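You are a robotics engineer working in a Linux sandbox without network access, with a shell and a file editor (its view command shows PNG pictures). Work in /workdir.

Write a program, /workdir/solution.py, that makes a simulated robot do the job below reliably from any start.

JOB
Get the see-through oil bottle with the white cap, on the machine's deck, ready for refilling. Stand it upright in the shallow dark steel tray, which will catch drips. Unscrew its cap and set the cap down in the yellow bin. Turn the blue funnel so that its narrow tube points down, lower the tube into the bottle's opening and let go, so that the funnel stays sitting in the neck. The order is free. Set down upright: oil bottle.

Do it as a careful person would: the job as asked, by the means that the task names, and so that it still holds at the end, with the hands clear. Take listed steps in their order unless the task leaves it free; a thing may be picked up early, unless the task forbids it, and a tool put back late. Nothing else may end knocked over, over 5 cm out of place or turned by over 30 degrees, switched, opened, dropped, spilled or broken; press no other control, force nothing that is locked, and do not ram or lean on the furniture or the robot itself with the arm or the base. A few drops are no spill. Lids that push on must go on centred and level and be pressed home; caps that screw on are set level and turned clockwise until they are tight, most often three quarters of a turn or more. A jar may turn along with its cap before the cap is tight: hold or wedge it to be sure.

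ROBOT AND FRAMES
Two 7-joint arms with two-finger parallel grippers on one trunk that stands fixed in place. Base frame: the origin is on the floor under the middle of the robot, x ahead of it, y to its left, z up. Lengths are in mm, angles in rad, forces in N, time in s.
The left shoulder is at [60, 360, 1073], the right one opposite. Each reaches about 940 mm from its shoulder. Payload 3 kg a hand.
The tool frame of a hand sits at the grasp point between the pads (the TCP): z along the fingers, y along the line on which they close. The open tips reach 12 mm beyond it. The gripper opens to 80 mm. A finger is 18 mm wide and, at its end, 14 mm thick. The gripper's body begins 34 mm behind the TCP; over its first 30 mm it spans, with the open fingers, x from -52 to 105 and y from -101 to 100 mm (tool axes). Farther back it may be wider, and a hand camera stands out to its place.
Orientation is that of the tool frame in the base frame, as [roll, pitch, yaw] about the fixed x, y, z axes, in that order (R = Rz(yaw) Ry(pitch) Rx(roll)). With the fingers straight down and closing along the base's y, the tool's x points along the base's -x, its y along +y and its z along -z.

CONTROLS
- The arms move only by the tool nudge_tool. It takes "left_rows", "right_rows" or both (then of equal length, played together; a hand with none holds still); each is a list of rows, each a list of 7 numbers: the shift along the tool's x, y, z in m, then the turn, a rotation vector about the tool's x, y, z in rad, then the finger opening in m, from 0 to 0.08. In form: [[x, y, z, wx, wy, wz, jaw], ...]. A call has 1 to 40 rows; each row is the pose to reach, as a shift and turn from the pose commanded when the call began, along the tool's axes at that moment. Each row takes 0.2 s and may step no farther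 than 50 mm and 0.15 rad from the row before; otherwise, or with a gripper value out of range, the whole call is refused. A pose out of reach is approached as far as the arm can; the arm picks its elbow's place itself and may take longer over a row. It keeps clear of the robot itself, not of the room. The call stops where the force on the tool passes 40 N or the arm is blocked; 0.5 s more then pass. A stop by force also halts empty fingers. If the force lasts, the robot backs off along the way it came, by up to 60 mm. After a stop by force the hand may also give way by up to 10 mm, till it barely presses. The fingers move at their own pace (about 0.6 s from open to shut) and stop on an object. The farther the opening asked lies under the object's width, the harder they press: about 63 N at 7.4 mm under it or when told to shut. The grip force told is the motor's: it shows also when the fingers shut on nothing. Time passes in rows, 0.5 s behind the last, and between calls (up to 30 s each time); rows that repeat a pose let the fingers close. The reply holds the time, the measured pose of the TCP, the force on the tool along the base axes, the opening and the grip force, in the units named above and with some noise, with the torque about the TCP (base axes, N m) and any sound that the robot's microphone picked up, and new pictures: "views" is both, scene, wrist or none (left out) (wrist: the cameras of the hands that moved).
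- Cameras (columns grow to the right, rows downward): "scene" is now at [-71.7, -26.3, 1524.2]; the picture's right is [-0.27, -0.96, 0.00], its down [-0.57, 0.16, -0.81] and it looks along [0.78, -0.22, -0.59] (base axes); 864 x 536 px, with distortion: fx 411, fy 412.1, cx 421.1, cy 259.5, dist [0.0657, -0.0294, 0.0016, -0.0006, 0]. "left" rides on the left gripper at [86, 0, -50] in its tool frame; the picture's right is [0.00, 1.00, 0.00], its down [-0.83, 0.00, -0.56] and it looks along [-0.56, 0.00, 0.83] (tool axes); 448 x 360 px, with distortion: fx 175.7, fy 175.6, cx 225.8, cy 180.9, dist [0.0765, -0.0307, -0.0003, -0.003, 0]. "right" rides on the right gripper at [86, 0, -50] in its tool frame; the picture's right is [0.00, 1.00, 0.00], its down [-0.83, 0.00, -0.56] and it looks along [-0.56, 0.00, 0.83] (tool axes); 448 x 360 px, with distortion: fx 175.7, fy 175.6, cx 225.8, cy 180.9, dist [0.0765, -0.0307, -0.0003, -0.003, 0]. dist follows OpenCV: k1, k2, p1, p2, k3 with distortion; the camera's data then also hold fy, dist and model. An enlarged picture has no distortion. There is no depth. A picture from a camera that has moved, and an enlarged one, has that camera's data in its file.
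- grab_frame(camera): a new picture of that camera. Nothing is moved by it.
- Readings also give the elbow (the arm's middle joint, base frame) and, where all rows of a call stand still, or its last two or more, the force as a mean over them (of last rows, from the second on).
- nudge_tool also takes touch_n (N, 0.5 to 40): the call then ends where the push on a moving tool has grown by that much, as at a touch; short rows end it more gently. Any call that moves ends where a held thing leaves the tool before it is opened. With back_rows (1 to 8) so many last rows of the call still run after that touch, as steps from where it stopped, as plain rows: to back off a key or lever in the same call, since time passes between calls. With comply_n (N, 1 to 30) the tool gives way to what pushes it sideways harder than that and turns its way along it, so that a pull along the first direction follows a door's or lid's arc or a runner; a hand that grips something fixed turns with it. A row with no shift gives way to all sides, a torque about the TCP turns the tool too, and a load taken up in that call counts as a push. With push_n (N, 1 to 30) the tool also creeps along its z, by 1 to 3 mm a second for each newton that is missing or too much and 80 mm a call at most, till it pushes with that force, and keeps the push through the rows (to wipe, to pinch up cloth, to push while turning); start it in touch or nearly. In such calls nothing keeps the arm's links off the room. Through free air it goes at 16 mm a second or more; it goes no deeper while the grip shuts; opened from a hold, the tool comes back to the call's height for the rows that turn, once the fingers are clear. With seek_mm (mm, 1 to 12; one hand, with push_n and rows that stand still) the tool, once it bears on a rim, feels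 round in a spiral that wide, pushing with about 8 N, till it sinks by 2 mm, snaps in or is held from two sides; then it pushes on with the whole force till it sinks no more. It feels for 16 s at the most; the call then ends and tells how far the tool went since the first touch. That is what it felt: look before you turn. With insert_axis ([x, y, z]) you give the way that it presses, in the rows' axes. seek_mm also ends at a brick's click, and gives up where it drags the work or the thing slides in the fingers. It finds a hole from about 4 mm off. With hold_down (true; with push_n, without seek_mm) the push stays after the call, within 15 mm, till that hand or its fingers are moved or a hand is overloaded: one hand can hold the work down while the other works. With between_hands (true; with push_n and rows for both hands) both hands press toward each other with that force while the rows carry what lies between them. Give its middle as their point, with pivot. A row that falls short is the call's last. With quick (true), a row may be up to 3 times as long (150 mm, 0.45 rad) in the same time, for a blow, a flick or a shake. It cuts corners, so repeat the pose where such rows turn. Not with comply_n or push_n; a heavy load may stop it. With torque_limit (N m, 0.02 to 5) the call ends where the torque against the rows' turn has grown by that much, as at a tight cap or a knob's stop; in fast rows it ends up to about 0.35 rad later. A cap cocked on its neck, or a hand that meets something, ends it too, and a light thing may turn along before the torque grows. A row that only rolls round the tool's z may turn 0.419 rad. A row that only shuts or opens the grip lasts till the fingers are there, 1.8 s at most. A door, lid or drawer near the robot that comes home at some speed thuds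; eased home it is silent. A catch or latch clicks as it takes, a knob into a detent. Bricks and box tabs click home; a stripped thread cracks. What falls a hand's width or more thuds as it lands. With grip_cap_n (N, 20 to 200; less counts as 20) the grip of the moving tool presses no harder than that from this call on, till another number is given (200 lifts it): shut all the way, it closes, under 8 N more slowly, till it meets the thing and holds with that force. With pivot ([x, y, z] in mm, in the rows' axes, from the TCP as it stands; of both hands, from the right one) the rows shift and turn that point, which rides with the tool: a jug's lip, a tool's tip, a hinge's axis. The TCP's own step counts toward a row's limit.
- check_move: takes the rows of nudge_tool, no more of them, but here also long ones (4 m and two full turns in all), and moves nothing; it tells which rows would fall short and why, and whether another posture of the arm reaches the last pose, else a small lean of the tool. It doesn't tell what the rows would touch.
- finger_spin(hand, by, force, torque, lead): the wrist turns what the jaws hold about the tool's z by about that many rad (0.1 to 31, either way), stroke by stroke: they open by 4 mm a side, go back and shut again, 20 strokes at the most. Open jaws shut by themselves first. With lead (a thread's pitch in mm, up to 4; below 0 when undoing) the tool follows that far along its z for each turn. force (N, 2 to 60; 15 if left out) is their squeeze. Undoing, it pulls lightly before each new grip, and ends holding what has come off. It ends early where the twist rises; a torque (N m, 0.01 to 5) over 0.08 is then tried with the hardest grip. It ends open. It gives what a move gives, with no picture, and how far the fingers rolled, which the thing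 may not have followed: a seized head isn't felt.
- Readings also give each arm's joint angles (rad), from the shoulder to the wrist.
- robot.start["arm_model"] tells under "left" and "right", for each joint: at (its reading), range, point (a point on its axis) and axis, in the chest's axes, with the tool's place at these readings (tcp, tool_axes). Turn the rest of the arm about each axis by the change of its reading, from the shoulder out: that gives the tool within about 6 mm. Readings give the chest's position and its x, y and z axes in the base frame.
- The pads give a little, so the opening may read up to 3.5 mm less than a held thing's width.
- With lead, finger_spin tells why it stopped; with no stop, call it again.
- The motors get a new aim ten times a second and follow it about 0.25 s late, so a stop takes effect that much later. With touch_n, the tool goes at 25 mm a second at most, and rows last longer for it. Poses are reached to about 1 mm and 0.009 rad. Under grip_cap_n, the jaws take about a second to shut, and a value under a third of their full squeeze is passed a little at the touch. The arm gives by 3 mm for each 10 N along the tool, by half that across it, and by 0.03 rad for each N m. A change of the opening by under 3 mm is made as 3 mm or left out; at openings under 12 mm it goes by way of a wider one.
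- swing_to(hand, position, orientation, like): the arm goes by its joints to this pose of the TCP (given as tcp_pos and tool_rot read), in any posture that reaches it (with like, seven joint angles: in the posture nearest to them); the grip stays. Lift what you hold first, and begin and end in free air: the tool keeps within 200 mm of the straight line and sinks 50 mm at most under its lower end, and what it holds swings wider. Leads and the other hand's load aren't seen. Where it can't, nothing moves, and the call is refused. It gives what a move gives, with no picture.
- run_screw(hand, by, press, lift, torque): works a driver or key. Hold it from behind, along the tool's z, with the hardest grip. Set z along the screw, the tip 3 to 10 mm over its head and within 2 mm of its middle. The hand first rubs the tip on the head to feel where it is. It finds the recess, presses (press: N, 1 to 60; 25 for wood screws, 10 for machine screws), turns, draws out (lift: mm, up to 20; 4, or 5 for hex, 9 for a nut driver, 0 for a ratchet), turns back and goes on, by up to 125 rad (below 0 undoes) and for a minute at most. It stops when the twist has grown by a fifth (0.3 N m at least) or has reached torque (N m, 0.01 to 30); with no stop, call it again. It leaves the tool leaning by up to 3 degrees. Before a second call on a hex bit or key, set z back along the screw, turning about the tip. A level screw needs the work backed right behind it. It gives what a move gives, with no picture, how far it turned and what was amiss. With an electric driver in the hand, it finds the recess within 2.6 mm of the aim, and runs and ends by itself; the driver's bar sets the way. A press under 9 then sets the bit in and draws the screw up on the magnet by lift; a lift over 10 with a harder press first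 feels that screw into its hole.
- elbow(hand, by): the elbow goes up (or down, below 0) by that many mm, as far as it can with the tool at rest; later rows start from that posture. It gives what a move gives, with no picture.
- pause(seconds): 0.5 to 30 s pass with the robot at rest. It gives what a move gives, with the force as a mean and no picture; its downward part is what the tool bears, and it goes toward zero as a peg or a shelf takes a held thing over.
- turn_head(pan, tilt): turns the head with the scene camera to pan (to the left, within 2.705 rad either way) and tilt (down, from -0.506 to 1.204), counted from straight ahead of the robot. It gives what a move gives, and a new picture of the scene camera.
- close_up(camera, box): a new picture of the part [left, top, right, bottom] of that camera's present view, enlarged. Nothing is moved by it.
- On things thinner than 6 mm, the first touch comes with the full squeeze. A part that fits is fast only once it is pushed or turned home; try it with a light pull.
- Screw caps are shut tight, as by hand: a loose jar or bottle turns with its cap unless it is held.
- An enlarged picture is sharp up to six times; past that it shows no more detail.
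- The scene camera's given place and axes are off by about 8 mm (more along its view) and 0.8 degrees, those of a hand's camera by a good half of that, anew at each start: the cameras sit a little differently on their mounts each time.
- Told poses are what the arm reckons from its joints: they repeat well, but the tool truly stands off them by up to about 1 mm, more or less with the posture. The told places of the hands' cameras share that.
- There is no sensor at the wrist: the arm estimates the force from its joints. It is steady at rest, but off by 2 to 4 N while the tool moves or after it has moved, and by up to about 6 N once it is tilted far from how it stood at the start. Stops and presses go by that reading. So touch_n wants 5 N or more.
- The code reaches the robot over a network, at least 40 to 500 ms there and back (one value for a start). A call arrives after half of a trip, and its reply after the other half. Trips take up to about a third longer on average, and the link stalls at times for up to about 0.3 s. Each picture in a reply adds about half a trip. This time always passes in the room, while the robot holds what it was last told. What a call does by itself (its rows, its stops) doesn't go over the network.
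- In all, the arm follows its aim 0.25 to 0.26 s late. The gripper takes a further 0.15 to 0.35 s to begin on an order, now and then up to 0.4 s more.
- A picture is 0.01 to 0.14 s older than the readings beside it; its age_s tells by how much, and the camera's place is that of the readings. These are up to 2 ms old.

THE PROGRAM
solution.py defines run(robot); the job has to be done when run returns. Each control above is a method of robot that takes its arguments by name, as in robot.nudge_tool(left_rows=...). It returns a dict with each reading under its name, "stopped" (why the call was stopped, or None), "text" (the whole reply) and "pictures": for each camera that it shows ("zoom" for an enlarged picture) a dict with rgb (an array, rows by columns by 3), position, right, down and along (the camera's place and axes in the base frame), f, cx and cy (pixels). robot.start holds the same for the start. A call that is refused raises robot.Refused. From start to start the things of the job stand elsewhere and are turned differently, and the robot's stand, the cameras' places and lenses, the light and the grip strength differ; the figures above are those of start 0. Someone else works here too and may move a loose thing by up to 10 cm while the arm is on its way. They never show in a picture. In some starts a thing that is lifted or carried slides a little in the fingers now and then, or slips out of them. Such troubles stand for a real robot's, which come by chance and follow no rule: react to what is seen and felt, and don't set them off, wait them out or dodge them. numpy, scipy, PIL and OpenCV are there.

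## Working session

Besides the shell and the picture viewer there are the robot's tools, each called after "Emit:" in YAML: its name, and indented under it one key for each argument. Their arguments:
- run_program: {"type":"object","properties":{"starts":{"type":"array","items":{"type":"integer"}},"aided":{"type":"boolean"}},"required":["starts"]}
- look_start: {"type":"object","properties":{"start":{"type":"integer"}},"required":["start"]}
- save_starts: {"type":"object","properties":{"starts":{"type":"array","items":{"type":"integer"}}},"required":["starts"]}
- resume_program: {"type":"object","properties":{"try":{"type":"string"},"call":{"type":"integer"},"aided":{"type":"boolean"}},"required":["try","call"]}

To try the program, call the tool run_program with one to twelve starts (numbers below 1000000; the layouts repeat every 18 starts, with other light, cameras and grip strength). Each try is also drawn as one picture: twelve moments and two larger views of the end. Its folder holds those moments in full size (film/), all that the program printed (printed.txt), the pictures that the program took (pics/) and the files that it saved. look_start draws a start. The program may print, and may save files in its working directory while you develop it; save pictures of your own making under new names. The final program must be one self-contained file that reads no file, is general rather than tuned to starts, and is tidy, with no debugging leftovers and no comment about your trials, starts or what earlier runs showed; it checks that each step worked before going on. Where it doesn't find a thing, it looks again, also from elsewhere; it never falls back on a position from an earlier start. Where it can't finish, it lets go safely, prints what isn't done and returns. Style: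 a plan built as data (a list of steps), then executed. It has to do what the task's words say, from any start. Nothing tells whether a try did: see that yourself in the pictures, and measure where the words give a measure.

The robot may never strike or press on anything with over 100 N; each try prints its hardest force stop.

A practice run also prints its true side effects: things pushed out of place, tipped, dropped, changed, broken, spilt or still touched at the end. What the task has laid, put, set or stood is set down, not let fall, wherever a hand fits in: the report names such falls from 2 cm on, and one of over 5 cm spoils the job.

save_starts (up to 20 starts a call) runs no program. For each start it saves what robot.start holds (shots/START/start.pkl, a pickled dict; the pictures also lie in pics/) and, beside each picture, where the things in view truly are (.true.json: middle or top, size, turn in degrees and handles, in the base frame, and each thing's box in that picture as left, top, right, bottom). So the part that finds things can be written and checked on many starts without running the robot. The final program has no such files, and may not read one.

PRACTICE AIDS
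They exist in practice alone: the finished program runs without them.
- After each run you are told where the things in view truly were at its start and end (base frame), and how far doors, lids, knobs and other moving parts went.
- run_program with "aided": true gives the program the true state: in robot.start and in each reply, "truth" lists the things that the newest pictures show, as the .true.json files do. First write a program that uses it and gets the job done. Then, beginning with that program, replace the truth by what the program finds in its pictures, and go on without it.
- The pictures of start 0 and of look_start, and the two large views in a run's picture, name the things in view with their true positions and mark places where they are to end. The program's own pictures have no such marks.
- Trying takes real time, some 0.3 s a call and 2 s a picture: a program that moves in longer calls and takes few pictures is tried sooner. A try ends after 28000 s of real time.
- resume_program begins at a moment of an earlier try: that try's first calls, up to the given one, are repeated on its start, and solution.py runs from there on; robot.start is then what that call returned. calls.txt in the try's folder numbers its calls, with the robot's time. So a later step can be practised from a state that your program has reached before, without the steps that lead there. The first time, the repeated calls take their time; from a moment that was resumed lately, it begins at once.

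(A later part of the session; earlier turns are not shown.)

```bash
cd /workdir; cat src/d1_engine.py src/d2_sight.py src/z_log.py; cat dev/sm.sh; ls runs | tail -30
```

```text
# ---------------------------------------------------------------- pictures

YELLOW, BLUE, WHITE = np.array([(0.4, 0.4, -0.8), (-0.9, -0.1, 1.0), (-0.1, 0.0, 0.8)])
TINTS = {"machine": YELLOW, "bin": YELLOW, "funnel": BLUE, "cap": WHITE, "fingers": -YELLOW}


def lathe(*outlines):
    return [rings(outline, 40) for outline in outlines]


def rounded(length, width, height):
    """Points round a level rectangle with rounded corners."""
    circle = rings([(8, height)], 20) @ yawed(9)
    return circle + np.sign(circle) * [length / 2 - 8, width / 2 - 8, 0]


def fingers(jaw, margin=0.0):
    """The convex parts of both fingers in the tool frame, grown by a margin."""
    parts = []
    for corners, side in product(FINGER_PIECES, (1, -1)):
        corners = corners + margin * np.sign(corners - corners.mean(0)) + [jaw / 2, 0]
        parts.append(np.array([(x, side * y, z) for x in (-6.4 - margin, 11 + margin) for y, z in corners]))
    return parts


# What the things look like: convex parts, each given by its corners.
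FINGER_PIECES = np.array([[(-0.7, 7.6), (12.8, 7.6), (-0.7, -6.9), (12.8, -6.9)],
                          [(6.4, -6.9), (13.9, -6.9), (15.9, -25), (23.8, -23)],
                          [(10, -25), (23.8, -23), (9.3, -40), (24, -40)]])
PALM = block((-15, 12), (-90, 90), (-50, -34), pitch=30)
OPEN_BOTTLE = lathe([(32, 0), (36.3, 4), (36.3, 106), (35.7, 118), (31, 130), (13.4, 170)],
                    [(14, 160), (14, NECK_HEIGHT)], [(17, 180.7), (17, 182.3)])
TAB = np.array([(x, side * y, z) for x, y in ((55, 13), (72, 11), (77.5, 6)) for side in (1, -1) for z in (0, 2)])
LOOKS = {
    "machine": [np.array(list(product([0], (-HOUSING_WIDTH / 2, HOUSING_WIDTH / 2), (HOUSING_LOW, HOUSING_HIGH))))],
    "tray": [rounded(198, 297, 38)],
    "bin": [np.vstack([rounded(197, 159, 0), rounded(201, 163, 90)]),
            np.vstack([rounded(206, 166, 95), rounded(206, 166, 100)])],
    "funnel": lathe([(57, 0), (57.8, 6.5), (8, 73.4)], [(8.6, 66), (6, 125)]),
    "cap": lathe(CAP),
    "bottle": OPEN_BOTTLE + lathe(CAP + [0.2, CAP_HEIGHT + 0.6]),
}
TOPPLED = {"bottle": (36, 90), "funnel": (53, 113), "cap": (17, 90)}    # the origin's height, and the tilt


def contrast(name, inner, outer):
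    """How well two colours fit the inside and outside of a thing's outline, from 0 to 1."""
    change = (inner - outer) / (30 + (inner + outer).mean(-1, keepdims=True) / 2)
    if name in TINTS:
        return np.tanh(np.maximum(change @ TINTS[name], 0) / 0.25)
    stressed = 4 * change - 3 * change.mean(-1, keepdims=True)    # hue counts for more than brightness
    return np.tanh(np.linalg.norm(stressed, axis=-1) / 0.45)


class Picture:
    """A picture and its camera's pose. Blinds are convex things that block the view."""

    def __init__(self, raw, camera, blinds=()):
        self.camera = camera
        self.f = np.array([raw["f"], raw.get("fy", raw["f"])])
        self.centre = np.array([raw["cx"], raw["cy"]]) - 0.5
        self.dist = raw.get("dist", np.zeros(5))
        self.rgb = cv2.GaussianBlur(raw["rgb"].astype(np.float32), (0, 0), 0.8)
        self.size = np.array(self.rgb.shape[1::-1])
        self.clear = np.zeros(self.rgb.shape[:2], np.float32)
        self.clear[3:-3, 3:-3] = 1
        for corners in blinds:
            cv2.fillConvexPoly(self.clear, cv2.convexHull(self.pixels(corners).round().astype(np.int32)), 0)

    def rays(self, points):
        local = (points - self.camera.p) @ self.camera.R
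        return local[..., :2] / np.maximum(local[..., 2:], 5)

    def pixels(self, points):
        rays = self.rays(points)
        k1, k2, p1, p2, k3 = self.dist
        near = np.clip(rays, -1.4, 1.4)
        square = np.minimum((near ** 2).sum(-1, keepdims=True), 2.6)
        bend = square * (k1 + square * (k2 + square * k3)) + 2 * (near * [p2, p1]).sum(-1, keepdims=True)
        return self.centre + self.f * (rays + near * bend + square * [p2, p1])

    def scale(self, point):
        """Pixels to the millimetre at a point."""
        return self.f[0] / max(40.0, (point - self.camera.p) @ self.camera.z)

    @staticmethod
    def sample(image, pixels):
        grid = np.atleast_3d(pixels.T).T.astype(np.float32) if pixels.ndim < 3 else pixels.astype(np.float32)
        values = cv2.remap(image, grid.reshape(-1, pixels.shape[-2], 2), None, cv2.INTER_LINEAR,
                           borderMode=cv2.BORDER_REPLICATE)
        return values.reshape(pixels.shape[:-1] + image.shape[2:])

    def shows(self, points):
        """The share of the points that are in view."""
        return float(self.sample(self.clear, self.pixels(points)).mean())

    def outline(self, parts, pose, spacing=4.0):
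        """Points on a thing's outline, in its own frame, and their outward normals in the picture."""
        hulls, points, normals = [], [], []
        for part in parts:
            flat = self.rays(pose(part)) * self.f
            order = cv2.convexHull(flat.astype(np.float32), returnPoints=False)[:, 0]
            corners, sides = part[order], np.roll(flat[order], -1, 0) - flat[order]
            lengths = np.linalg.norm(sides, axis=1) + 1e-9
            outward = sides[:, ::-1] * [1, -1] / lengths[:, None]
            hulls.append((outward, (outward * flat[order]).sum(1)))
            ends = np.cumsum(np.minimum(lengths, 600))
            marks = np.arange(0.5, ends[-1], spacing)
            k = np.searchsorted(ends, marks)
            share = ((ends[k] - marks) / np.minimum(lengths[k], 600))[:, None]
            points.append(corners[k] * share + np.roll(corners, -1, 0)[k] * (1 - share))
            normals.append(outward[k])
        points, normals = np.vstack(points), np.vstack(normals)
        beyond = self.rays(pose(points)) * self.f + 0.5 * normals
        free = np.all([(beyond @ outward.T > offsets).any(1) for outward, offsets in hulls], axis=0)
        return points[free], normals[free]

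    def match(self, name, pixels, normals, span):
        """The contrast across an outline at each of its points, and which of them are in view."""
        along = normals[..., ::-1] * [1, -1]
        inner, outer, before, after = (self.sample(self.rgb, pixels + span * way)
                                       for way in (-normals, normals, -along, along))
        askew = np.linalg.norm(before - after, axis=-1) / (np.linalg.norm(inner - outer, axis=-1) + 1e-3)
        seen = self.sample(self.clear, pixels)
        return contrast(name, inner, outer) * np.clip(1.5 * (1 - askew), 0, 1) * seen, seen

    def edges(self, name, pixels, normals, reach):
        """How far out along each normal the best edge lies, and how strong it is."""
        offsets = np.linspace(-reach, reach, 2 * math.ceil(reach) + 1)
        line = pixels[:, None] + offsets[:, None] * normals[:, None]
        strength, _ = self.match(name, line, normals[:, None], 1.2)
        rise = np.arctanh(np.minimum(strength, 0.9999999))
        best = (rise * np.exp(-0.7 * (offsets / reach) ** 2)).argmax(1)
        rows, inside = np.arange(len(best)), np.clip(best, 1, len(offsets) - 2)
        before, peak, after = (rise[rows, inside + k] for k in (-1, 0, 1))
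        fine = np.clip((after - before) / np.maximum(2 * (2 * peak - before - after), 1e-6), -1, 1)
        return offsets[inside] + fine * (offsets[1] - offsets[0]), strength[rows, best] * (best == inside)


def nudged(pose, change):
    return Pose(pose.p + change[:3], turn(change[3:]) @ pose.R)


def fit(pictures, name, parts, guess, freedom, doubt):
    """Lay a thing's outline on the edges in the pictures; give the share that fits, and the pose.

    freedom holds the spread allowed to each shift and turn; doubt is how far off the guess may be.
    Besides the pose, each picture may slide by a pixel or so, for the error in its camera's aim.
    """
    freedom, state = np.array(freedom, float), np.zeros(6 + 2 * len(pictures))
    for narrowing in (1, 1, 0.6, 0.35, 0.2, 0.1, 0, 0):
        pose = nudged(guess, state[:6] * freedom)
        columns, in_view = [], 0
        for k, picture in enumerate(pictures):
            points, normals = picture.outline(parts, pose)
            if len(points) < 3:
                continue
            slide = slice(6 + 2 * k, 8 + 2 * k)
            pixels, scale = picture.pixels(pose(points)), picture.scale(pose(points).mean(0))
            reach = max(3.0, 2 * scale, narrowing * doubt * scale)
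            offsets, strength = picture.edges(name, pixels + state[slide], normals, reach)
            moves = [picture.pixels(nudged(pose, 0.001 * change)(points)) - pixels for change in np.diag(freedom)]
            J = np.zeros((len(points), len(state)))
            J[:, :6], J[:, slide] = (np.array(moves) * normals).sum(-1).T * 1000, normals
            columns.append((J, offsets, strength, np.full(len(points), reach)))
            in_view += picture.sample(picture.clear, pixels).sum()
        if in_view < 8:
            return 0.0, pose
        J, errors, weights, reaches = map(np.concatenate, zip(*columns))
        step = np.zeros(len(state))
        for _ in range(5):
            trust = weights / (1 + (3 * (errors - J @ step) / reaches) ** 2) ** 2 / 4
            step = np.linalg.solve(J.T @ (trust[:, None] * J) + np.eye(len(state)), J.T @ (trust * errors) - state)
        state = state + step
    fitting = np.minimum(1, weights / 0.4) * (abs(errors - J @ step) < reaches / 2)
    pose = nudged(guess, state[:6] * freedom)
    shown = max(picture.shows(pose(np.vstack(parts))) for picture in pictures)
    return float(fitting.sum() / (in_view + 3)) * min(1, 3 * shown), pose


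def best_fit(pictures, name, parts, guesses, freedom, doubt):
    return max((fit(pictures, name, parts, guess, freedom, doubt) for guess in guesses), key=lambda found: found[0])


def with_tab(pictures, funnel):
    """The funnel's pose, turned so that its x axis points to the tab if that is in view."""
    best = 0.5, funnel
    for picture, yaw in product(pictures, range(0, 360, 3)):
        pose = funnel @ Pose([0, 0, 0], yawed(yaw))
        points, normals = picture.outline([TAB, LOOKS["funnel"][0]], pose, 2.0)
        on_tab = points[:, 0] > 62
        if on_tab.sum() > 3:
            span = max(1.2, 3 * picture.scale(pose.p))
            strength, _ = picture.match("funnel", picture.pixels(pose(points[on_tab])), normals[on_tab], span)
            best = max(best, (strength.sum() / (on_tab.sum() + 3), pose), key=lambda entry: entry[0])
    return best[1]


def scan(picture, name, parts, rests, low, high, step):
    """The likeliest poses of a thing between two corners of the deck, given how it may rest."""
    tile = np.array(list(product(np.arange(-4, 5) * step, np.arange(-4, 5) * step, [0])))
    counts = np.ceil((np.subtract(high, low)) / (9 * step)).astype(int)
    middles = [(a + b) / 2 + (np.arange(n) - (n - 1) / 2) * 9 * step for a, b, n in zip(low, high, counts)]
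    corners, found = np.vstack(parts), []
    for x, y in product(*middles):
        best = (0.0, None)
        for rest in rests:
            pose = rest.shifted([x, y, 0])
            if not picture.shows(pose(corners)):
                continue
            points, normals = picture.outline(parts, pose, 7.0)
            if len(points) > 5:
                span = max(1.2, 0.7 * step * picture.scale(pose(points).mean(0)))
                strength, seen = picture.match(name, picture.pixels(pose(points) + tile[:, None]), normals, span)
                scores = strength.sum(1) / (seen.sum(1) + 0.3 * (1 - seen).sum(1) + 3)
                if scores.max() > best[0]:
                    best = scores.max(), pose.shifted(tile[scores.argmax()])
        if best[1]:
            found.append(best)
    return [pose for _, pose in sorted(found, key=lambda entry: -entry[0])]


LOOSE = [10] * 3 + [0.15] * 3    # the freedom of a thing that does not rest on the deck


def resting_poses(name, toppled=False):
    """The ways in which a thing may rest on the deck."""
    if toppled:
        height, tilt = TOPPLED[name]
        lying = turn([0, math.radians(tilt), 0])
        return [Pose([0, 0, DECK + height], yawed(yaw) @ lying) for yaw in range(0, 360, 12)]
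    yaws = range(0, 180, 6) if name in BOXES else [0]
    return [Pose([0, 0, DECK + (CAP[1, 1] if name == "cap" else 0)], yawed(yaw)) for yaw in yaws]


class Sight:
    """Finds things with the hand cameras and keeps their poses up to date."""

    LIKELY, SURE = 0.6, 0.8     # shares of an outline that must fit

    def __init__(self, link, things):
        self.link, self.things = link, things
        self.looks = dict(LOOKS)
        self.doubted = set()    # things that may not be where they were last
        self.sharpest = {}      # for each thing, its best sighting since it last moved: the sharpness and the pose

    def knows(self, name):
        return name in self.things and name not in self.doubted

    def picture(self, arm):
        raw = self.link.call("grab_frame", camera=arm.side)["pictures"][arm.side]
        blinds = [*fingers(arm.width, 1.5), PALM + [3, 0, 1]]
        if arm.load == "cap":
            blinds.append(arm.inhand(rings(CAP * 1.2)))
        return Picture(raw, arm.pose @ arm.mount, [arm.pose(part) for part in blinds])

    def calibrate(self, arm):
        """Find how the camera sits on the hand, from the shut fingers in front of the housing."""
        arm.grip(0)
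        pixels = Picture(self.link.robot.start["pictures"][arm.side], arm.mount).pixels(np.vstack(fingers(0)[:4]))
        box = [*(pixels.min(0) - 20), *(pixels.max(0) + [20, 0])]
        raw = self.link.call("close_up", camera=arm.side, box=[int(edge) for edge in box])["pictures"]["zoom"]
        arm.grip(80)
        parts = [arm.mount.inverse()(part) for part in (*fingers(0), PALM)]
        guesses = [Pose([x, y, 0]) for x, y in product((-5, 0, 5), repeat=2)]
        share, pose = best_fit([Picture(raw, Pose([0, 0, 0]))], "fingers", parts, guesses, [4] * 3 + [0.006] * 3, 5)
        if share > self.LIKELY:
            arm.mount = arm.mount @ pose.inverse()
        return share > self.LIKELY

    def settled(self, name, pose):
        """The pose of an upright thing, put on the deck or on the floor of the box that it is in."""
        boxed = name in OUTLINES and any(outside_box(box, self.things[box].inverse()(pose.p)) < 0
                                         for box in BOXES if box in self.things)
        return pose.raised(resting_poses(name)[0].p[2] + BOX_FLOOR * boxed - pose.p[2])

    def refine(self, pictures, name, guess, doubt=12):
        """Fit a thing that rests on the deck."""
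        if name == "machine":
            freedom = [30, 30, 0, 0, 0, 0]
        elif upright(guess):
            guess, freedom = self.settled(name, guess), [20, 20, 0.7, 0, 0, 0.2 * (name in BOXES)]
        else:
            freedom = [20, 20, 10, 0.2, 0.2, 0.3]
        return fit(pictures, name, self.looks[name], guess, freedom, doubt / 2 if name == "cap" else doubt)

    def search(self, pictures, name, low, high, toppled=False):
        """Fits of a thing between two corners of the deck."""
        rests, step = resting_poses(name, toppled), 4 if name == "cap" else 8
        return [self.refine(pictures, name, guess) for picture in pictures
                for guess in scan(picture, name, self.looks[name], rests, low, high, step)[:5]]

    def accept(self, pictures, name, fits):
        """Take the best fit as the thing's pose, if it is good enough."""
        share, pose = max(fits, key=lambda found: found[0], default=(0, None))
        if share <= self.LIKELY:
            return False
        if name == "funnel" and pose.p[2] < DECK + 70:
            pose = with_tab(pictures, pose)
        sharpness = min(share, 1) ** 3 * max(picture.scale(pose.p) for picture in pictures)
        former, kept = self.sharpest.get(name, (0, None))
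        if not (kept is self.things.get(name) and former > 2 * sharpness and pose.distance(kept) < 6 and upright(pose)):
            self.things[name], self.sharpest[name] = pose, (sharpness, pose)
        self.doubted.discard(name)
        return True

    def find(self, pictures, name):
        """Look for a thing all over the deck."""
        corners = [(850, -480), (1150, -180)]
        if name != "machine":
            corners = self.things["machine"]([(DECK_EDGE_X, -380, 0), (RISER_X, 700, 0)])[:, :2]
        fits = self.search(pictures, name, *corners)
        if name == "funnel" and "bottle" in self.things:
            fits.append(fit(pictures, name, self.looks[name], in_neck(self.things["bottle"]), LOOSE, 10))
        if name in TOPPLED and not any(share > self.SURE for share, _ in fits):
            fits += self.search(pictures, name, *corners, toppled=True)
        return self.accept(pictures, name, fits)

    def check(self, pictures, name):
        """Look for a thing where it was last, and near there."""
        pose = self.things[name]
        share, found = max((self.refine(pictures, name, pose, doubt) for doubt in (4, 12)), key=lambda found: found[0])
        fits = [(share + 0.15 * (found.distance(pose) < 8), found)]
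        if share < self.SURE:
            fits += self.search(pictures, name, pose.p[:2] - 130, pose.p[:2] + 130, not upright(pose))
        self.doubted.add(name)
        return self.accept(pictures, name, fits)

    def find_in(self, pictures, name, box):
        """Look for a thing within a box."""
        middle, back = self.things[box].p[:2], self.things[box].inverse()
        for toppled in (False, True):
            fits = self.search(pictures, name, middle - 105, middle + 105, toppled)
            if self.accept(pictures, name, [found for found in fits if outside_box(box, back(found[1].p)) < -10]):
                return True
        return False

    def track(self, pictures, name, tool):
        """Look for a thing that is off the deck and may have swung about a tool's pads."""
        inhand, fits = tool.inverse() @ self.things[name], []
        for swing in (0, 0.15, -0.15, 0.35, -0.35):
            guess = tool @ Pose([0, 0, 0], turn([0, swing, 0])) @ inhand
            fits.append(fit(pictures, name, self.looks[name], guess, LOOSE, 10))
            if fits[-1][0] > self.SURE:
                break
        return self.accept(pictures, name, fits)




import pickle as _pickle, time as _time
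np.set_printoptions(precision=1,suppress=True,linewidth=200)
_NAMES={'bottle':'lube oil bottle','cap':'lube oil bottle cap','funnel':'funnel','tray':'purge tray','bin':'yellow regrind bin'}
_f=[None]
def note(*a):
    if _f[0] is None: _f[0]=open('log.txt','w')
    print(*a,file=_f[0],flush=True)
_call=Link.call
def _logged(s,control,**a):
    rep=_call(s,control,**a)
    s.n=getattr(s,'n',0)+1
    l=s.readings
    if control=='nudge_tool':
        h='left' if 'left_rows' in a else 'right'
        extra=[x for x in rep['text'].split('\n') if not x.startswith(('left_','right_','clock','chest','head pan','left joints allow','right joints allow'))]
        note(f"{s.n} {h[0]} t{l['clock']} n{len(a[h+'_rows'])} {l[h+'_tcp_pos']} F{l[h+'_contact_force']} w{l[h+'_gripper_width']}/{l[h+'_grasp_force']} q{np.round(l[h+'_joint angles'],2).tolist()}".replace(', ',' '),*( ['>>',*[e[:200] for e in extra]] if extra else []))
    seen=s.__dict__.setdefault('seen',{})
    for t in rep.get('truth') or []:
        if 'tilt' in t:
            o=seen.get(t['name'])
            if o is None or np.linalg.norm(np.subtract(o['centre'],t['centre']))>2.5 or abs(o['tilt']-t['tilt'])>2:
                note('      *',t['name'],t['centre'],t['yaw'],t['tilt'])
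            seen[t['name']]=t
    if control in('grab_frame','close_up'):
        last={k:v for k,v in l.items() if k not in('pictures','arm_model','text')}
        _pickle.dump({'pic':list(rep['pictures'].values())[0],'last':last},open(f"v{s.n:03d}_{a['camera']}{'_zoom'*(control=='close_up')}.pkl",'wb'))
    return rep
Link.call=_logged
_accept=Sight.accept
def _acc(s,pictures,name,fits):
    ok=_accept(s,pictures,name,fits); fits=sorted(fits,key=lambda f:-f[0]); t=s.link.seen.get(_NAMES.get(name)); err=''
    if fits:
        q,p=fits[0]; p=s.things[name] if ok else p
        second=max([a for a,b in fits if b.distance(p)>15],default=0); tilt=math.degrees(math.acos(np.clip(p.z[2],-1,1)))
        if t:
            c=p({'bottle':[0,0,99],'funnel':[10,0,62.5],'cap':[0,0,0],'tray':[0,0,20],'bin':[0,0,50]}[name])
            err=f"err {c-t['centre']} dtilt {tilt-t['tilt']:.1f}"+(' BAD' if ok and np.linalg.norm(c-t['centre'])>6 else '')
        note(f"   {s.link.n} see {name} x{len(pictures)} {'ok' if ok else 'NO'} q{q:.2f}/{second:.2f} n{len(fits)} {p.p} tilt {tilt:.1f} yaw {heading_of(p.x):.0f} {err}")
    return ok
Sight.accept=_acc
_cal=Sight.calibrate
_bf=best_fit
def best_fit(*a):
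    r=_bf(*a); note('   cal',round(r[0],2),r[1].p); return r
def _dump(job):
    _pickle.dump(dict(things={k:(v.p,v.R) for k,v in job.things.items()},capped=job.capped,arms={a.side:dict(mount=(a.mount.p,a.mount.R),load=a.load,inhand=a.inhand and (a.inhand.p,a.inhand.R),jaw=a.jaw) for a in (job.left,job.right)},readings={k:v for k,v in job.link.readings.items() if k!='truth'}),open(f"s{getattr(job.link,'n',0):03d}.pkl",'wb'))
_attempt=attempt
def attempt(job,step):
    _dump(job); t=_time.process_time(); _attempt(job,step); note('cpu',round(_time.process_time()-t,1))
_sb=Job.step_back
def _sb2(job):
    _dump(job); _sb(job)
Job.step_back=_sb2

import os as _os
def _queue():
    try:
        lines=open('/workdir/dev/queue.txt').read().split('\n'); open('/workdir/dev/queue.txt','w').write('\n'.join(lines[1:])); return lines[0].split()
    except OSError as e: return []
_prov=[]
_play=Arm.play
def _play2(s,path,touch=None,firm=False):
    if _prov and s.load==_prov[0] and s.side[0]==_prov[1] and len(path)>=9 and not touch and not firm:
        name,_,x,y,h,tilt,yaw=_prov; _prov.clear(); x,y,h,tilt,yaw=map(float,(x,y,h,tilt,yaw))
        R=turn(yawed(yaw)@[0,math.radians(tilt),0])@s.pose.R; pts=s.inhand(skin(name))@R.T; m=s.things['machine'].p[0]
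        for dx,dy in ((0,0),(0,-40),(0,40),(-40,0),(40,0),(0,-80),(0,80),(-60,-60),(60,60)):
            if s.try_go(Pose(np.array([m+x+dx,y+dy,DECK+h])-[*pts.mean(0)[:2],pts[:,2].min()],R)): break
        else: note('NO PROVOKE'); raise Trouble('x')
        note('PROVOKED DROP')
        s.link.call('nudge_tool',**{s.side+'_rows':[[0]*6+[(s.width+12)/1000]]*4+[[0,0,-0.02,0,0,0,0.06],[0,0,-0.04,0,0,0,0.06]]}); return _play(s,[s.pose]*4)
    return _play(s,path,touch,firm)
Arm.play=_play2
_run=run
def run(robot):
    _prov.extend(_queue()); note('provoke',_prov); _run(robot)
#!/bin/bash
# summary of odd things in logs
for d in "$@"; do echo "#### $d"; grep -E "BAD| NO |TROUBLE|cal |stopped|sound|thud|slid|q0\.[0-6]" $d/log.txt | cut -c1-${W:-150} | head -${N:-25}; done
019_start106
019_start108
019_start2
020_start2
021_start2
022_start2
023_start2
024_start3
024_start4
024_start6
024_start7
024_start9
025_start0
026_start110
026_start111
026_start112
026_start114
026_start119
027_start200
027_start201
027_start202
027_start203
027_start204
027_start205
027_start206
027_start207
027_start208
027_start209
027_start210
027_start211
```

```bash
cd /workdir; ls runs/027_start201; sed -n 1,90p runs/027_start201/log.txt | cut -c1-260
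```

```text
calls.txt
film
film.png
log.txt
pics
printed.txt
s000.pkl
s013.pkl
s038.pkl
s051.pkl
s055.pkl
s063.pkl
s066.pkl
s073.pkl
s078.pkl
s093.pkl
s097.pkl
s113.pkl
s117.pkl
s133.pkl
s137.pkl
s161.pkl
s167.pkl
s170.pkl
s203.pkl
s206.pkl
s207.pkl
s210.pkl
s211.pkl
s214.pkl
s215.pkl
s218.pkl
s236.pkl
s241.pkl
s251.pkl
s263.pkl
s266.pkl
s278.pkl
s281.pkl
s293.pkl
s296.pkl
s308.pkl
s311.pkl
s330.pkl
s338.pkl
s357.pkl
s365.pkl
solution.py
v003_right.pkl
v006_right_zoom.pkl
v011_left_zoom.pkl
v015_right.pkl
v017_right.pkl
v019_left.pkl
v022_right.pkl
v025_right.pkl
v030_right.pkl
v031_left.pkl
v037_right.pkl
v040_left.pkl
v043_left.pkl
v045_right.pkl
v058_right.pkl
v069_right.pkl
v071_right.pkl
v080_right.pkl
v082_right.pkl
v085_right.pkl
v087_right.pkl
v089_left.pkl
v091_right.pkl
v093_left.pkl
v100_right.pkl
v102_right.pkl
v105_right.pkl
v107_right.pkl
v109_left.pkl
v111_right.pkl
v113_left.pkl
v120_right.pkl
v122_right.pkl
v125_right.pkl
v127_right.pkl
v129_left.pkl
v131_right.pkl
v133_left.pkl
v139_right.pkl
v141_right.pkl
v144_right.pkl
v150_right.pkl
v152_left.pkl
v153_right.pkl
v156_left.pkl
v157_right.pkl
v162_left.pkl
v166_left.pkl
v167_right.pkl
v172_right.pkl
v174_right.pkl
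v176_right.pkl
v187_right.pkl
v189_right.pkl
v191_left.pkl
v194_right.pkl
v197_right.pkl
v202_right.pkl
v203_left.pkl
v226_right.pkl
v228_right.pkl
v230_left.pkl
v232_right.pkl
v235_right.pkl
v243_left.pkl
v245_left.pkl
v248_left.pkl
v252_left.pkl
v255_left.pkl
v256_right.pkl
v258_left.pkl
v259_right.pkl
v267_left.pkl
v270_left.pkl
v271_right.pkl
v273_left.pkl
v274_right.pkl
v282_left.pkl
v285_left.pkl
v286_right.pkl
v288_left.pkl
v289_right.pkl
v297_left.pkl
v300_left.pkl
v301_right.pkl
v303_left.pkl
v304_right.pkl
v322_right.pkl
v324_right.pkl
v326_left.pkl
v332_left.pkl
v335_left.pkl
v349_right.pkl
v351_right.pkl
v353_left.pkl
v359_left.pkl
v362_left.pkl
v376_right.pkl
v378_right.pkl
v380_left.pkl
provoke []
== calibrate the hand cameras
1 l t3.0 n11 [560.4 399.8 1249.8] F[0.0 0.7 0.3] w80.1/0.1 q[0.24 -0.3 -0.28 1.97 -0.08 1.29 -0.02]
      * lube oil bottle [889.0, -321.0, 959.0] -75.0 0
      * purge tray [838.0, 87.0, 880.0] -85.0 0
      * yellow regrind bin [727.0, -504.0, 910.0] -37.0 0
      * funnel [760.0, -120.0, 922.0] -90.0 0
      * lube oil bottle cap [889.0, -321.0, 1053.0] -75.0 0
      * work gloves [768.0, 398.0, 873.0] -85.0 0
2 r t4.5 n4 [690.0 -400.3 1250.3] F[-1.8 0.4 -0.2] w80.1/0.1 q[-0.04 0.21 -0.03 1.35 0.01 1.51 -0.07]
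   3 see machine x1 ok q0.97/0.49 n5 [ 958. -377.  860.] tilt 0.0 yaw 0 
4 r t7.2 n6 [734.2 -375.6 1196.1] F[-0.9 0.0 0.0] w80.1/0.1 q[-0.02 0.02 -0.0 2.04 0.06 0.3 -0.06]
5 r t9.3 n4 [734.2 -375.8 1196.1] F[-0.8 -0.1 -0.4] w0.0/50.1 q[-0.02 0.02 -0.0 2.04 0.05 0.3 -0.06]
7 r t11.6 n4 [734.2 -375.8 1196.1] F[-0.9 0.0 -0.2] w80.1/0.0 q[-0.02 0.02 -0.0 2.04 0.05 0.3 -0.06]
   cal 0.97 [ 2.6 -1.  -1.6]
8 r t15.3 n6 [559.5 -400.5 1250.1] F[-1.7 -1.4 1.3] w80.1/0.1 q[-0.04 -0.3 -0.03 1.98 0.0 1.28 -0.09]
9 l t20.1 n16 [720.6 -126.0 1197.0] F[-2.8 2.4 -1.7] w80.1/0.1 q[0.65 0.48 -0.02 1.38 -0.15 0.49 0.22]
10 l t23.1 n4 [720.3 -126.8 1197.4] F[-2.3 3.1 -0.6] w0.0/50.3 q[0.65 0.49 -0.02 1.38 -0.15 0.5 0.22]
12 l t25.5 n4 [720.4 -126.7 1197.3] F[-2.3 3.1 -0.7] w79.8/0.0 q[0.65 0.49 -0.02 1.38 -0.15 0.5 0.22]
   cal 0.97 [-2.2  1.7 -0.3]
13 l t30.7 n16 [561.4 400.1 1252.3] F[0.3 1.5 -0.9] w79.8/0.1 q[0.26 -0.3 -0.3 1.96 -0.08 1.3 -0.02]
cpu 3.6
== stand the bottle in the tray
14 r t32.2 n4 [689.5 -399.6 1250.9] F[-1.1 0.3 0.6] w80.1/0.1 q[-0.04 0.21 -0.03 1.35 0.01 1.51 -0.06]
   15 see machine x1 ok q0.98/0.45 n5 [ 959.7 -381.4  860. ] tilt 0.0 yaw 0 
16 r t35.2 n8 [689.9 -131.0 1249.2] F[0.1 1.5 0.1] w80.1/0.0 q[0.26 0.38 0.13 1.11 -0.08 1.59 0.38]
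18 l t37.9 n8 [688.6 170.0 1249.6] F[-1.9 1.5 0.5] w79.8/0.0 q[0.39 0.32 -0.12 1.2 0.02 1.56 0.28]
   19 see tray x3 ok q0.76/0.68 n15 [838.7  85.2 860. ] tilt 0.0 yaw 95 err [ 0.7 -1.8 -0. ] dtilt 0.0
   19 see bin x3 ok q0.89/0.51 n15 [ 724.7 -505.   860.3] tilt 0.0 yaw 143 err [-2.3 -1.   0.3] dtilt 0.0
   19 see bottle x3 ok q0.92/0.28 n15 [ 890.7 -323.   860.2] tilt 0.0 yaw 0 err [ 1.7 -2.   0.2] dtilt 0.0
   19 see funnel x3 ok q0.91/0.22 n16 [ 761.4 -109.7  860.1] tilt 0.0 yaw -90 err [1.4 0.3 0.6] dtilt 0.0
20 l t71.2 n8 [561.6 399.7 1250.9] F[-1.6 2.3 -0.9] w79.8/0.1 q[0.22 -0.3 -0.26 1.96 -0.07 1.29 -0.02]
21 r t75.0 n8 [835.7 -322.8 1127.1] F[-0.1 0.6 -0.1] w56.1/0.0 q[0.04 0.39 0.01 1.71 -0.13 0.26 0.16]
   22 see bottle x1 ok q1.11/0.00 n1 [ 886.9 -320.8  860.5] tilt 0.0 yaw 0 err [-2.1  0.2  0.5] dtilt 0.0
23 r t78.7 n4 [857.6 -321.0 1087.8] F[0.2 0.2 0.0] w56.1/0.1 q[0.04 0.5 -0.0 1.65 -0.14 0.22 0.17]
24 r t81.0 n8 [885.4 -321.5 1059.2] F[-0.3 0.3 1.4] w56.1/0.1 q[0.04 0.62 -0.0 1.53 -0.13 0.21 0.16]
   25 see bottle x1 ok q1.09/0.00 n1 [ 888.6 -320.8  859.7] tilt 0.0 yaw 0 err [-0.4  0.2 -0.3] dtilt 0.0
26 r t83.3 n4 [885.4 -321.3 1059.4] F[-0.3 0.8 1.4] w32.1/66.2 q[0.04 0.62 -0.0 1.53 -0.13 0.21 0.16]
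27 r t84.4 n2 [885.9 -321.8 1069.4] F[0.1 -0.1 -3.0] w32.1/66.0 q[0.04 0.61 0.0 1.52 -0.13 0.23 0.16]
      * lube oil bottle [889.0, -322.0, 969.0] -75.0 0
      * lube oil bottle cap [890.0, -322.0, 1063.0] -75.0 0
28 r t86.8 n5 [885.4 -321.6 1114.5] F[-0.2 1.0 -4.2] w32.1/66.5 q[0.03 0.56 0.01 1.48 -0.12 0.32 0.14]
      * lube oil bottle [889.0, -322.0, 1014.0] -75.0 0
      * lube oil bottle cap [889.0, -322.0, 1109.0] -75.0 0
29 r t91.5 n18 [789.8 49.5 1118.7] F[-0.1 -0.5 -4.2] w32.1/66.2 q[0.36 0.6 0.18 1.41 -0.21 0.34 0.12]
      * lube oil bottle [794.0, 51.0, 1018.0] -45.0 0
      * lube oil bottle cap [793.0, 51.0, 1113.0] -45.0 0
   30 see bottle x1 ok q0.88/0.00 n1 [796.1  53.  919.1] tilt 1.7 yaw 30 err [-0.5  0.6  0.1] dtilt 1.7
   31 see tray x1 ok q0.87/0.45 n6 [836.   88.3 860. ] tilt 0.0 yaw 96 err [-2.   1.3  0. ] dtilt 0.0
32 r t94.8 n1 [790.6 53.0 1117.8] F[-0.9 -0.1 -3.7] w32.1/65.7 q[0.38 0.61 0.17 1.37 -0.22 0.4 0.14]
      * lube oil bottle cap [794.0, 55.0, 1112.0] -47.0 2
33 r t98.9 n16 [790.8 53.0 1064.4] F[-1.1 0.1 -2.7] w32.1/66.0 q[0.39 0.66 0.15 1.43 -0.23 0.3 0.16] >> stopped in row 16 (right hand): the force on the tool changed by as much as was asked; the commanded pose now lies on the row's line, as far along as the to
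      * lube oil bottle [792.0, 53.0, 964.0] -46.0 2
      * lube oil bottle cap [794.0, 55.0, 1058.0] -46.0 2
34 r t99.8 n1 [791.4 53.6 1066.1] F[-1.2 0.1 -4.3] w32.1/65.7 q[0.39 0.67 0.15 1.42 -0.23 0.3 0.15]
35 r t101.1 n3 [790.8 52.8 1064.4] F[-0.6 -1.2 -2.2] w32.1/66.0 q[0.38 0.66 0.15 1.43 -0.22 0.29 0.15] >> stopped in row 3 (right hand): the force on the tool changed by as much as was asked; the commanded pose now lies on the row's line, as far along as the t
36 r t103.0 n4 [790.7 52.8 1064.4] F[-0.5 -1.5 0.4] w46.2/0.1 q[0.38 0.66 0.15 1.43 -0.22 0.29 0.15]
      * lube oil bottle [790.0, 51.0, 963.0] -46.0 0
      * lube oil bottle cap [790.0, 51.0, 1057.0] -46.0 0
   37 see bottle x1 ok q1.01/0.00 n1 [790.2  52.  864.1] tilt 0.2 yaw 29 err [0.  0.7 0.1] dtilt 0.2
38 r t105.1 n5 [766.7 38.9 1093.1] F[0.5 2.1 -0.4] w46.2/0.0 q[0.36 0.54 0.17 1.56 -0.22 0.28 0.15]
cpu 55.7
== unscrew the cap
39 l t111.2 n22 [760.6 131.1 962.2] F[-0.2 2.7 1.2] w79.8/0.0 q[0.16 0.67 -0.07 1.73 1.91 1.26 0.7]
   40 see bottle x1 ok q1.06/0.00 n1 [791.   51.9 863.8] tilt 0.2 yaw 29 err [ 0.8  0.7 -0.2] dtilt 0.2
41 l t113.8 n4 [774.4 95.8 957.2] F[-1.5 2.4 0.6] w79.8/0.2 q[0.22 0.73 -0.07 1.65 1.94 1.22 0.73]
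42 l t116.1 n8 [788.2 59.8 956.2] F[0.6 3.3 1.1] w79.8/0.1 q[0.25 0.79 -0.05 1.55 1.96 1.16 0.74]
   43 see bottle x1 ok q1.06/0.00 n1 [790.4  52.  863.5] tilt 0.2 yaw 29 err [ 0.3  0.7 -0.5] dtilt 0.2
44 l t118.4 n4 [787.9 59.7 956.4] F[0.1 3.3 1.0] w70.5/65.7 q[0.25 0.79 -0.05 1.55 1.96 1.16 0.74]
   45 see bottle x1 ok q0.82/0.34 n6 [792.3  53.  864.1] tilt 0.2 yaw 29 err [1.1 0.7 0.1] dtilt 0.2
46 r t121.4 n7 [790.6 52.9 1063.8] F[-1.1 -0.9 -0.3] w46.2/0.1 q[0.65 0.67 -0.18 1.4 -0.38 0.36 0.66]
47 r t123.3 n4 [791.0 52.3 1063.6] F[-0.9 -1.5 -0.1] w32.4/65.7 q[0.65 0.67 -0.17 1.4 -0.38 0.36 0.66]
48 r t126.0 n10 [790.7 52.0 1064.6] F[-0.4 1.5 4.1] w32.4/65.9 q[-0.09 0.88 0.83 1.29 -0.1 0.56 -0.75]
49 r t127.4 n3 [791.7 52.1 1069.6] F[-0.5 -0.5 -5.1] w32.4/66.2 q[-0.09 0.88 0.83 1.28 -0.1 0.57 -0.75]
      * lube oil bottle [792.0, 52.0, 968.0] -47.0 0
      * lube oil bottle cap [792.0, 52.0, 1063.0] 8.0 0
50 r t128.7 n3 [792.2 52.5 1079.0] F[0.0 -2.3 -20.2] w32.4/65.2 q[-0.08 0.87 0.82 1.27 -0.1 0.58 -0.74]
      * lube oil bottle [793.0, 52.0, 978.0] -47.0 1
      * lube oil bottle cap [792.0, 53.0, 1073.0] 8.0 1
51 r t129.8 n2 [787.2 46.4 1095.1] F[-4.6 -4.1 -2.2] w32.4/66.0 q[-0.1 0.83 0.83 1.3 -0.09 0.58 -0.74] >> stops so far: 1, the hardest at 60 N stopped in row 2 (right hand): the force on the tool passed its limit at 60 N (the readings are from after the stop);
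      * lube oil bottle [791.0, 45.0, 993.0] -49.0 2
      * lube oil bottle cap [787.0, 47.0, 1088.0] 8.0 2
TROUBLE the right hand stopped: stopped in row 2 (right hand): the force on the tool passed its limit at 60 N (the readings are from after the stop); the commanded pose is now the measured one
52 l t131.7 n4 [787.9 54.0 979.0] F[0.9 2.4 3.4] w79.8/0.0 q[0.24 0.76 -0.04 1.55 1.97 1.16 0.74] >> stops so far: 1, the hardest at 60 N
      * lube oil bottle [791.0, 46.0, 990.0] -49.0 2
      * lube oil bottle cap [788.0, 48.0, 1085.0] 8.0 2
53 l t134.5 n9 [762.9 125.0 990.7] F[-1.0 4.3 0.5] w79.8/0.0 q[0.15 0.64 -0.06 1.73 1.91 1.26 0.71] >> stops so far: 1, the hardest at 60 N
54 r t138.2 n14 [709.3 -399.6 1231.9] F[0.4 0.7 -2.8] w32.4/66.0 q[-1.38 0.49 1.4 1.64 0.27 1.11 -1.31] >> stops so far: 1, the hardest at 60 N
      * lube oil bottle [714.0, -401.0, 1130.0] -48.0 3
      * funnel [702.0, -238.0, 922.0] -104.0 0
```

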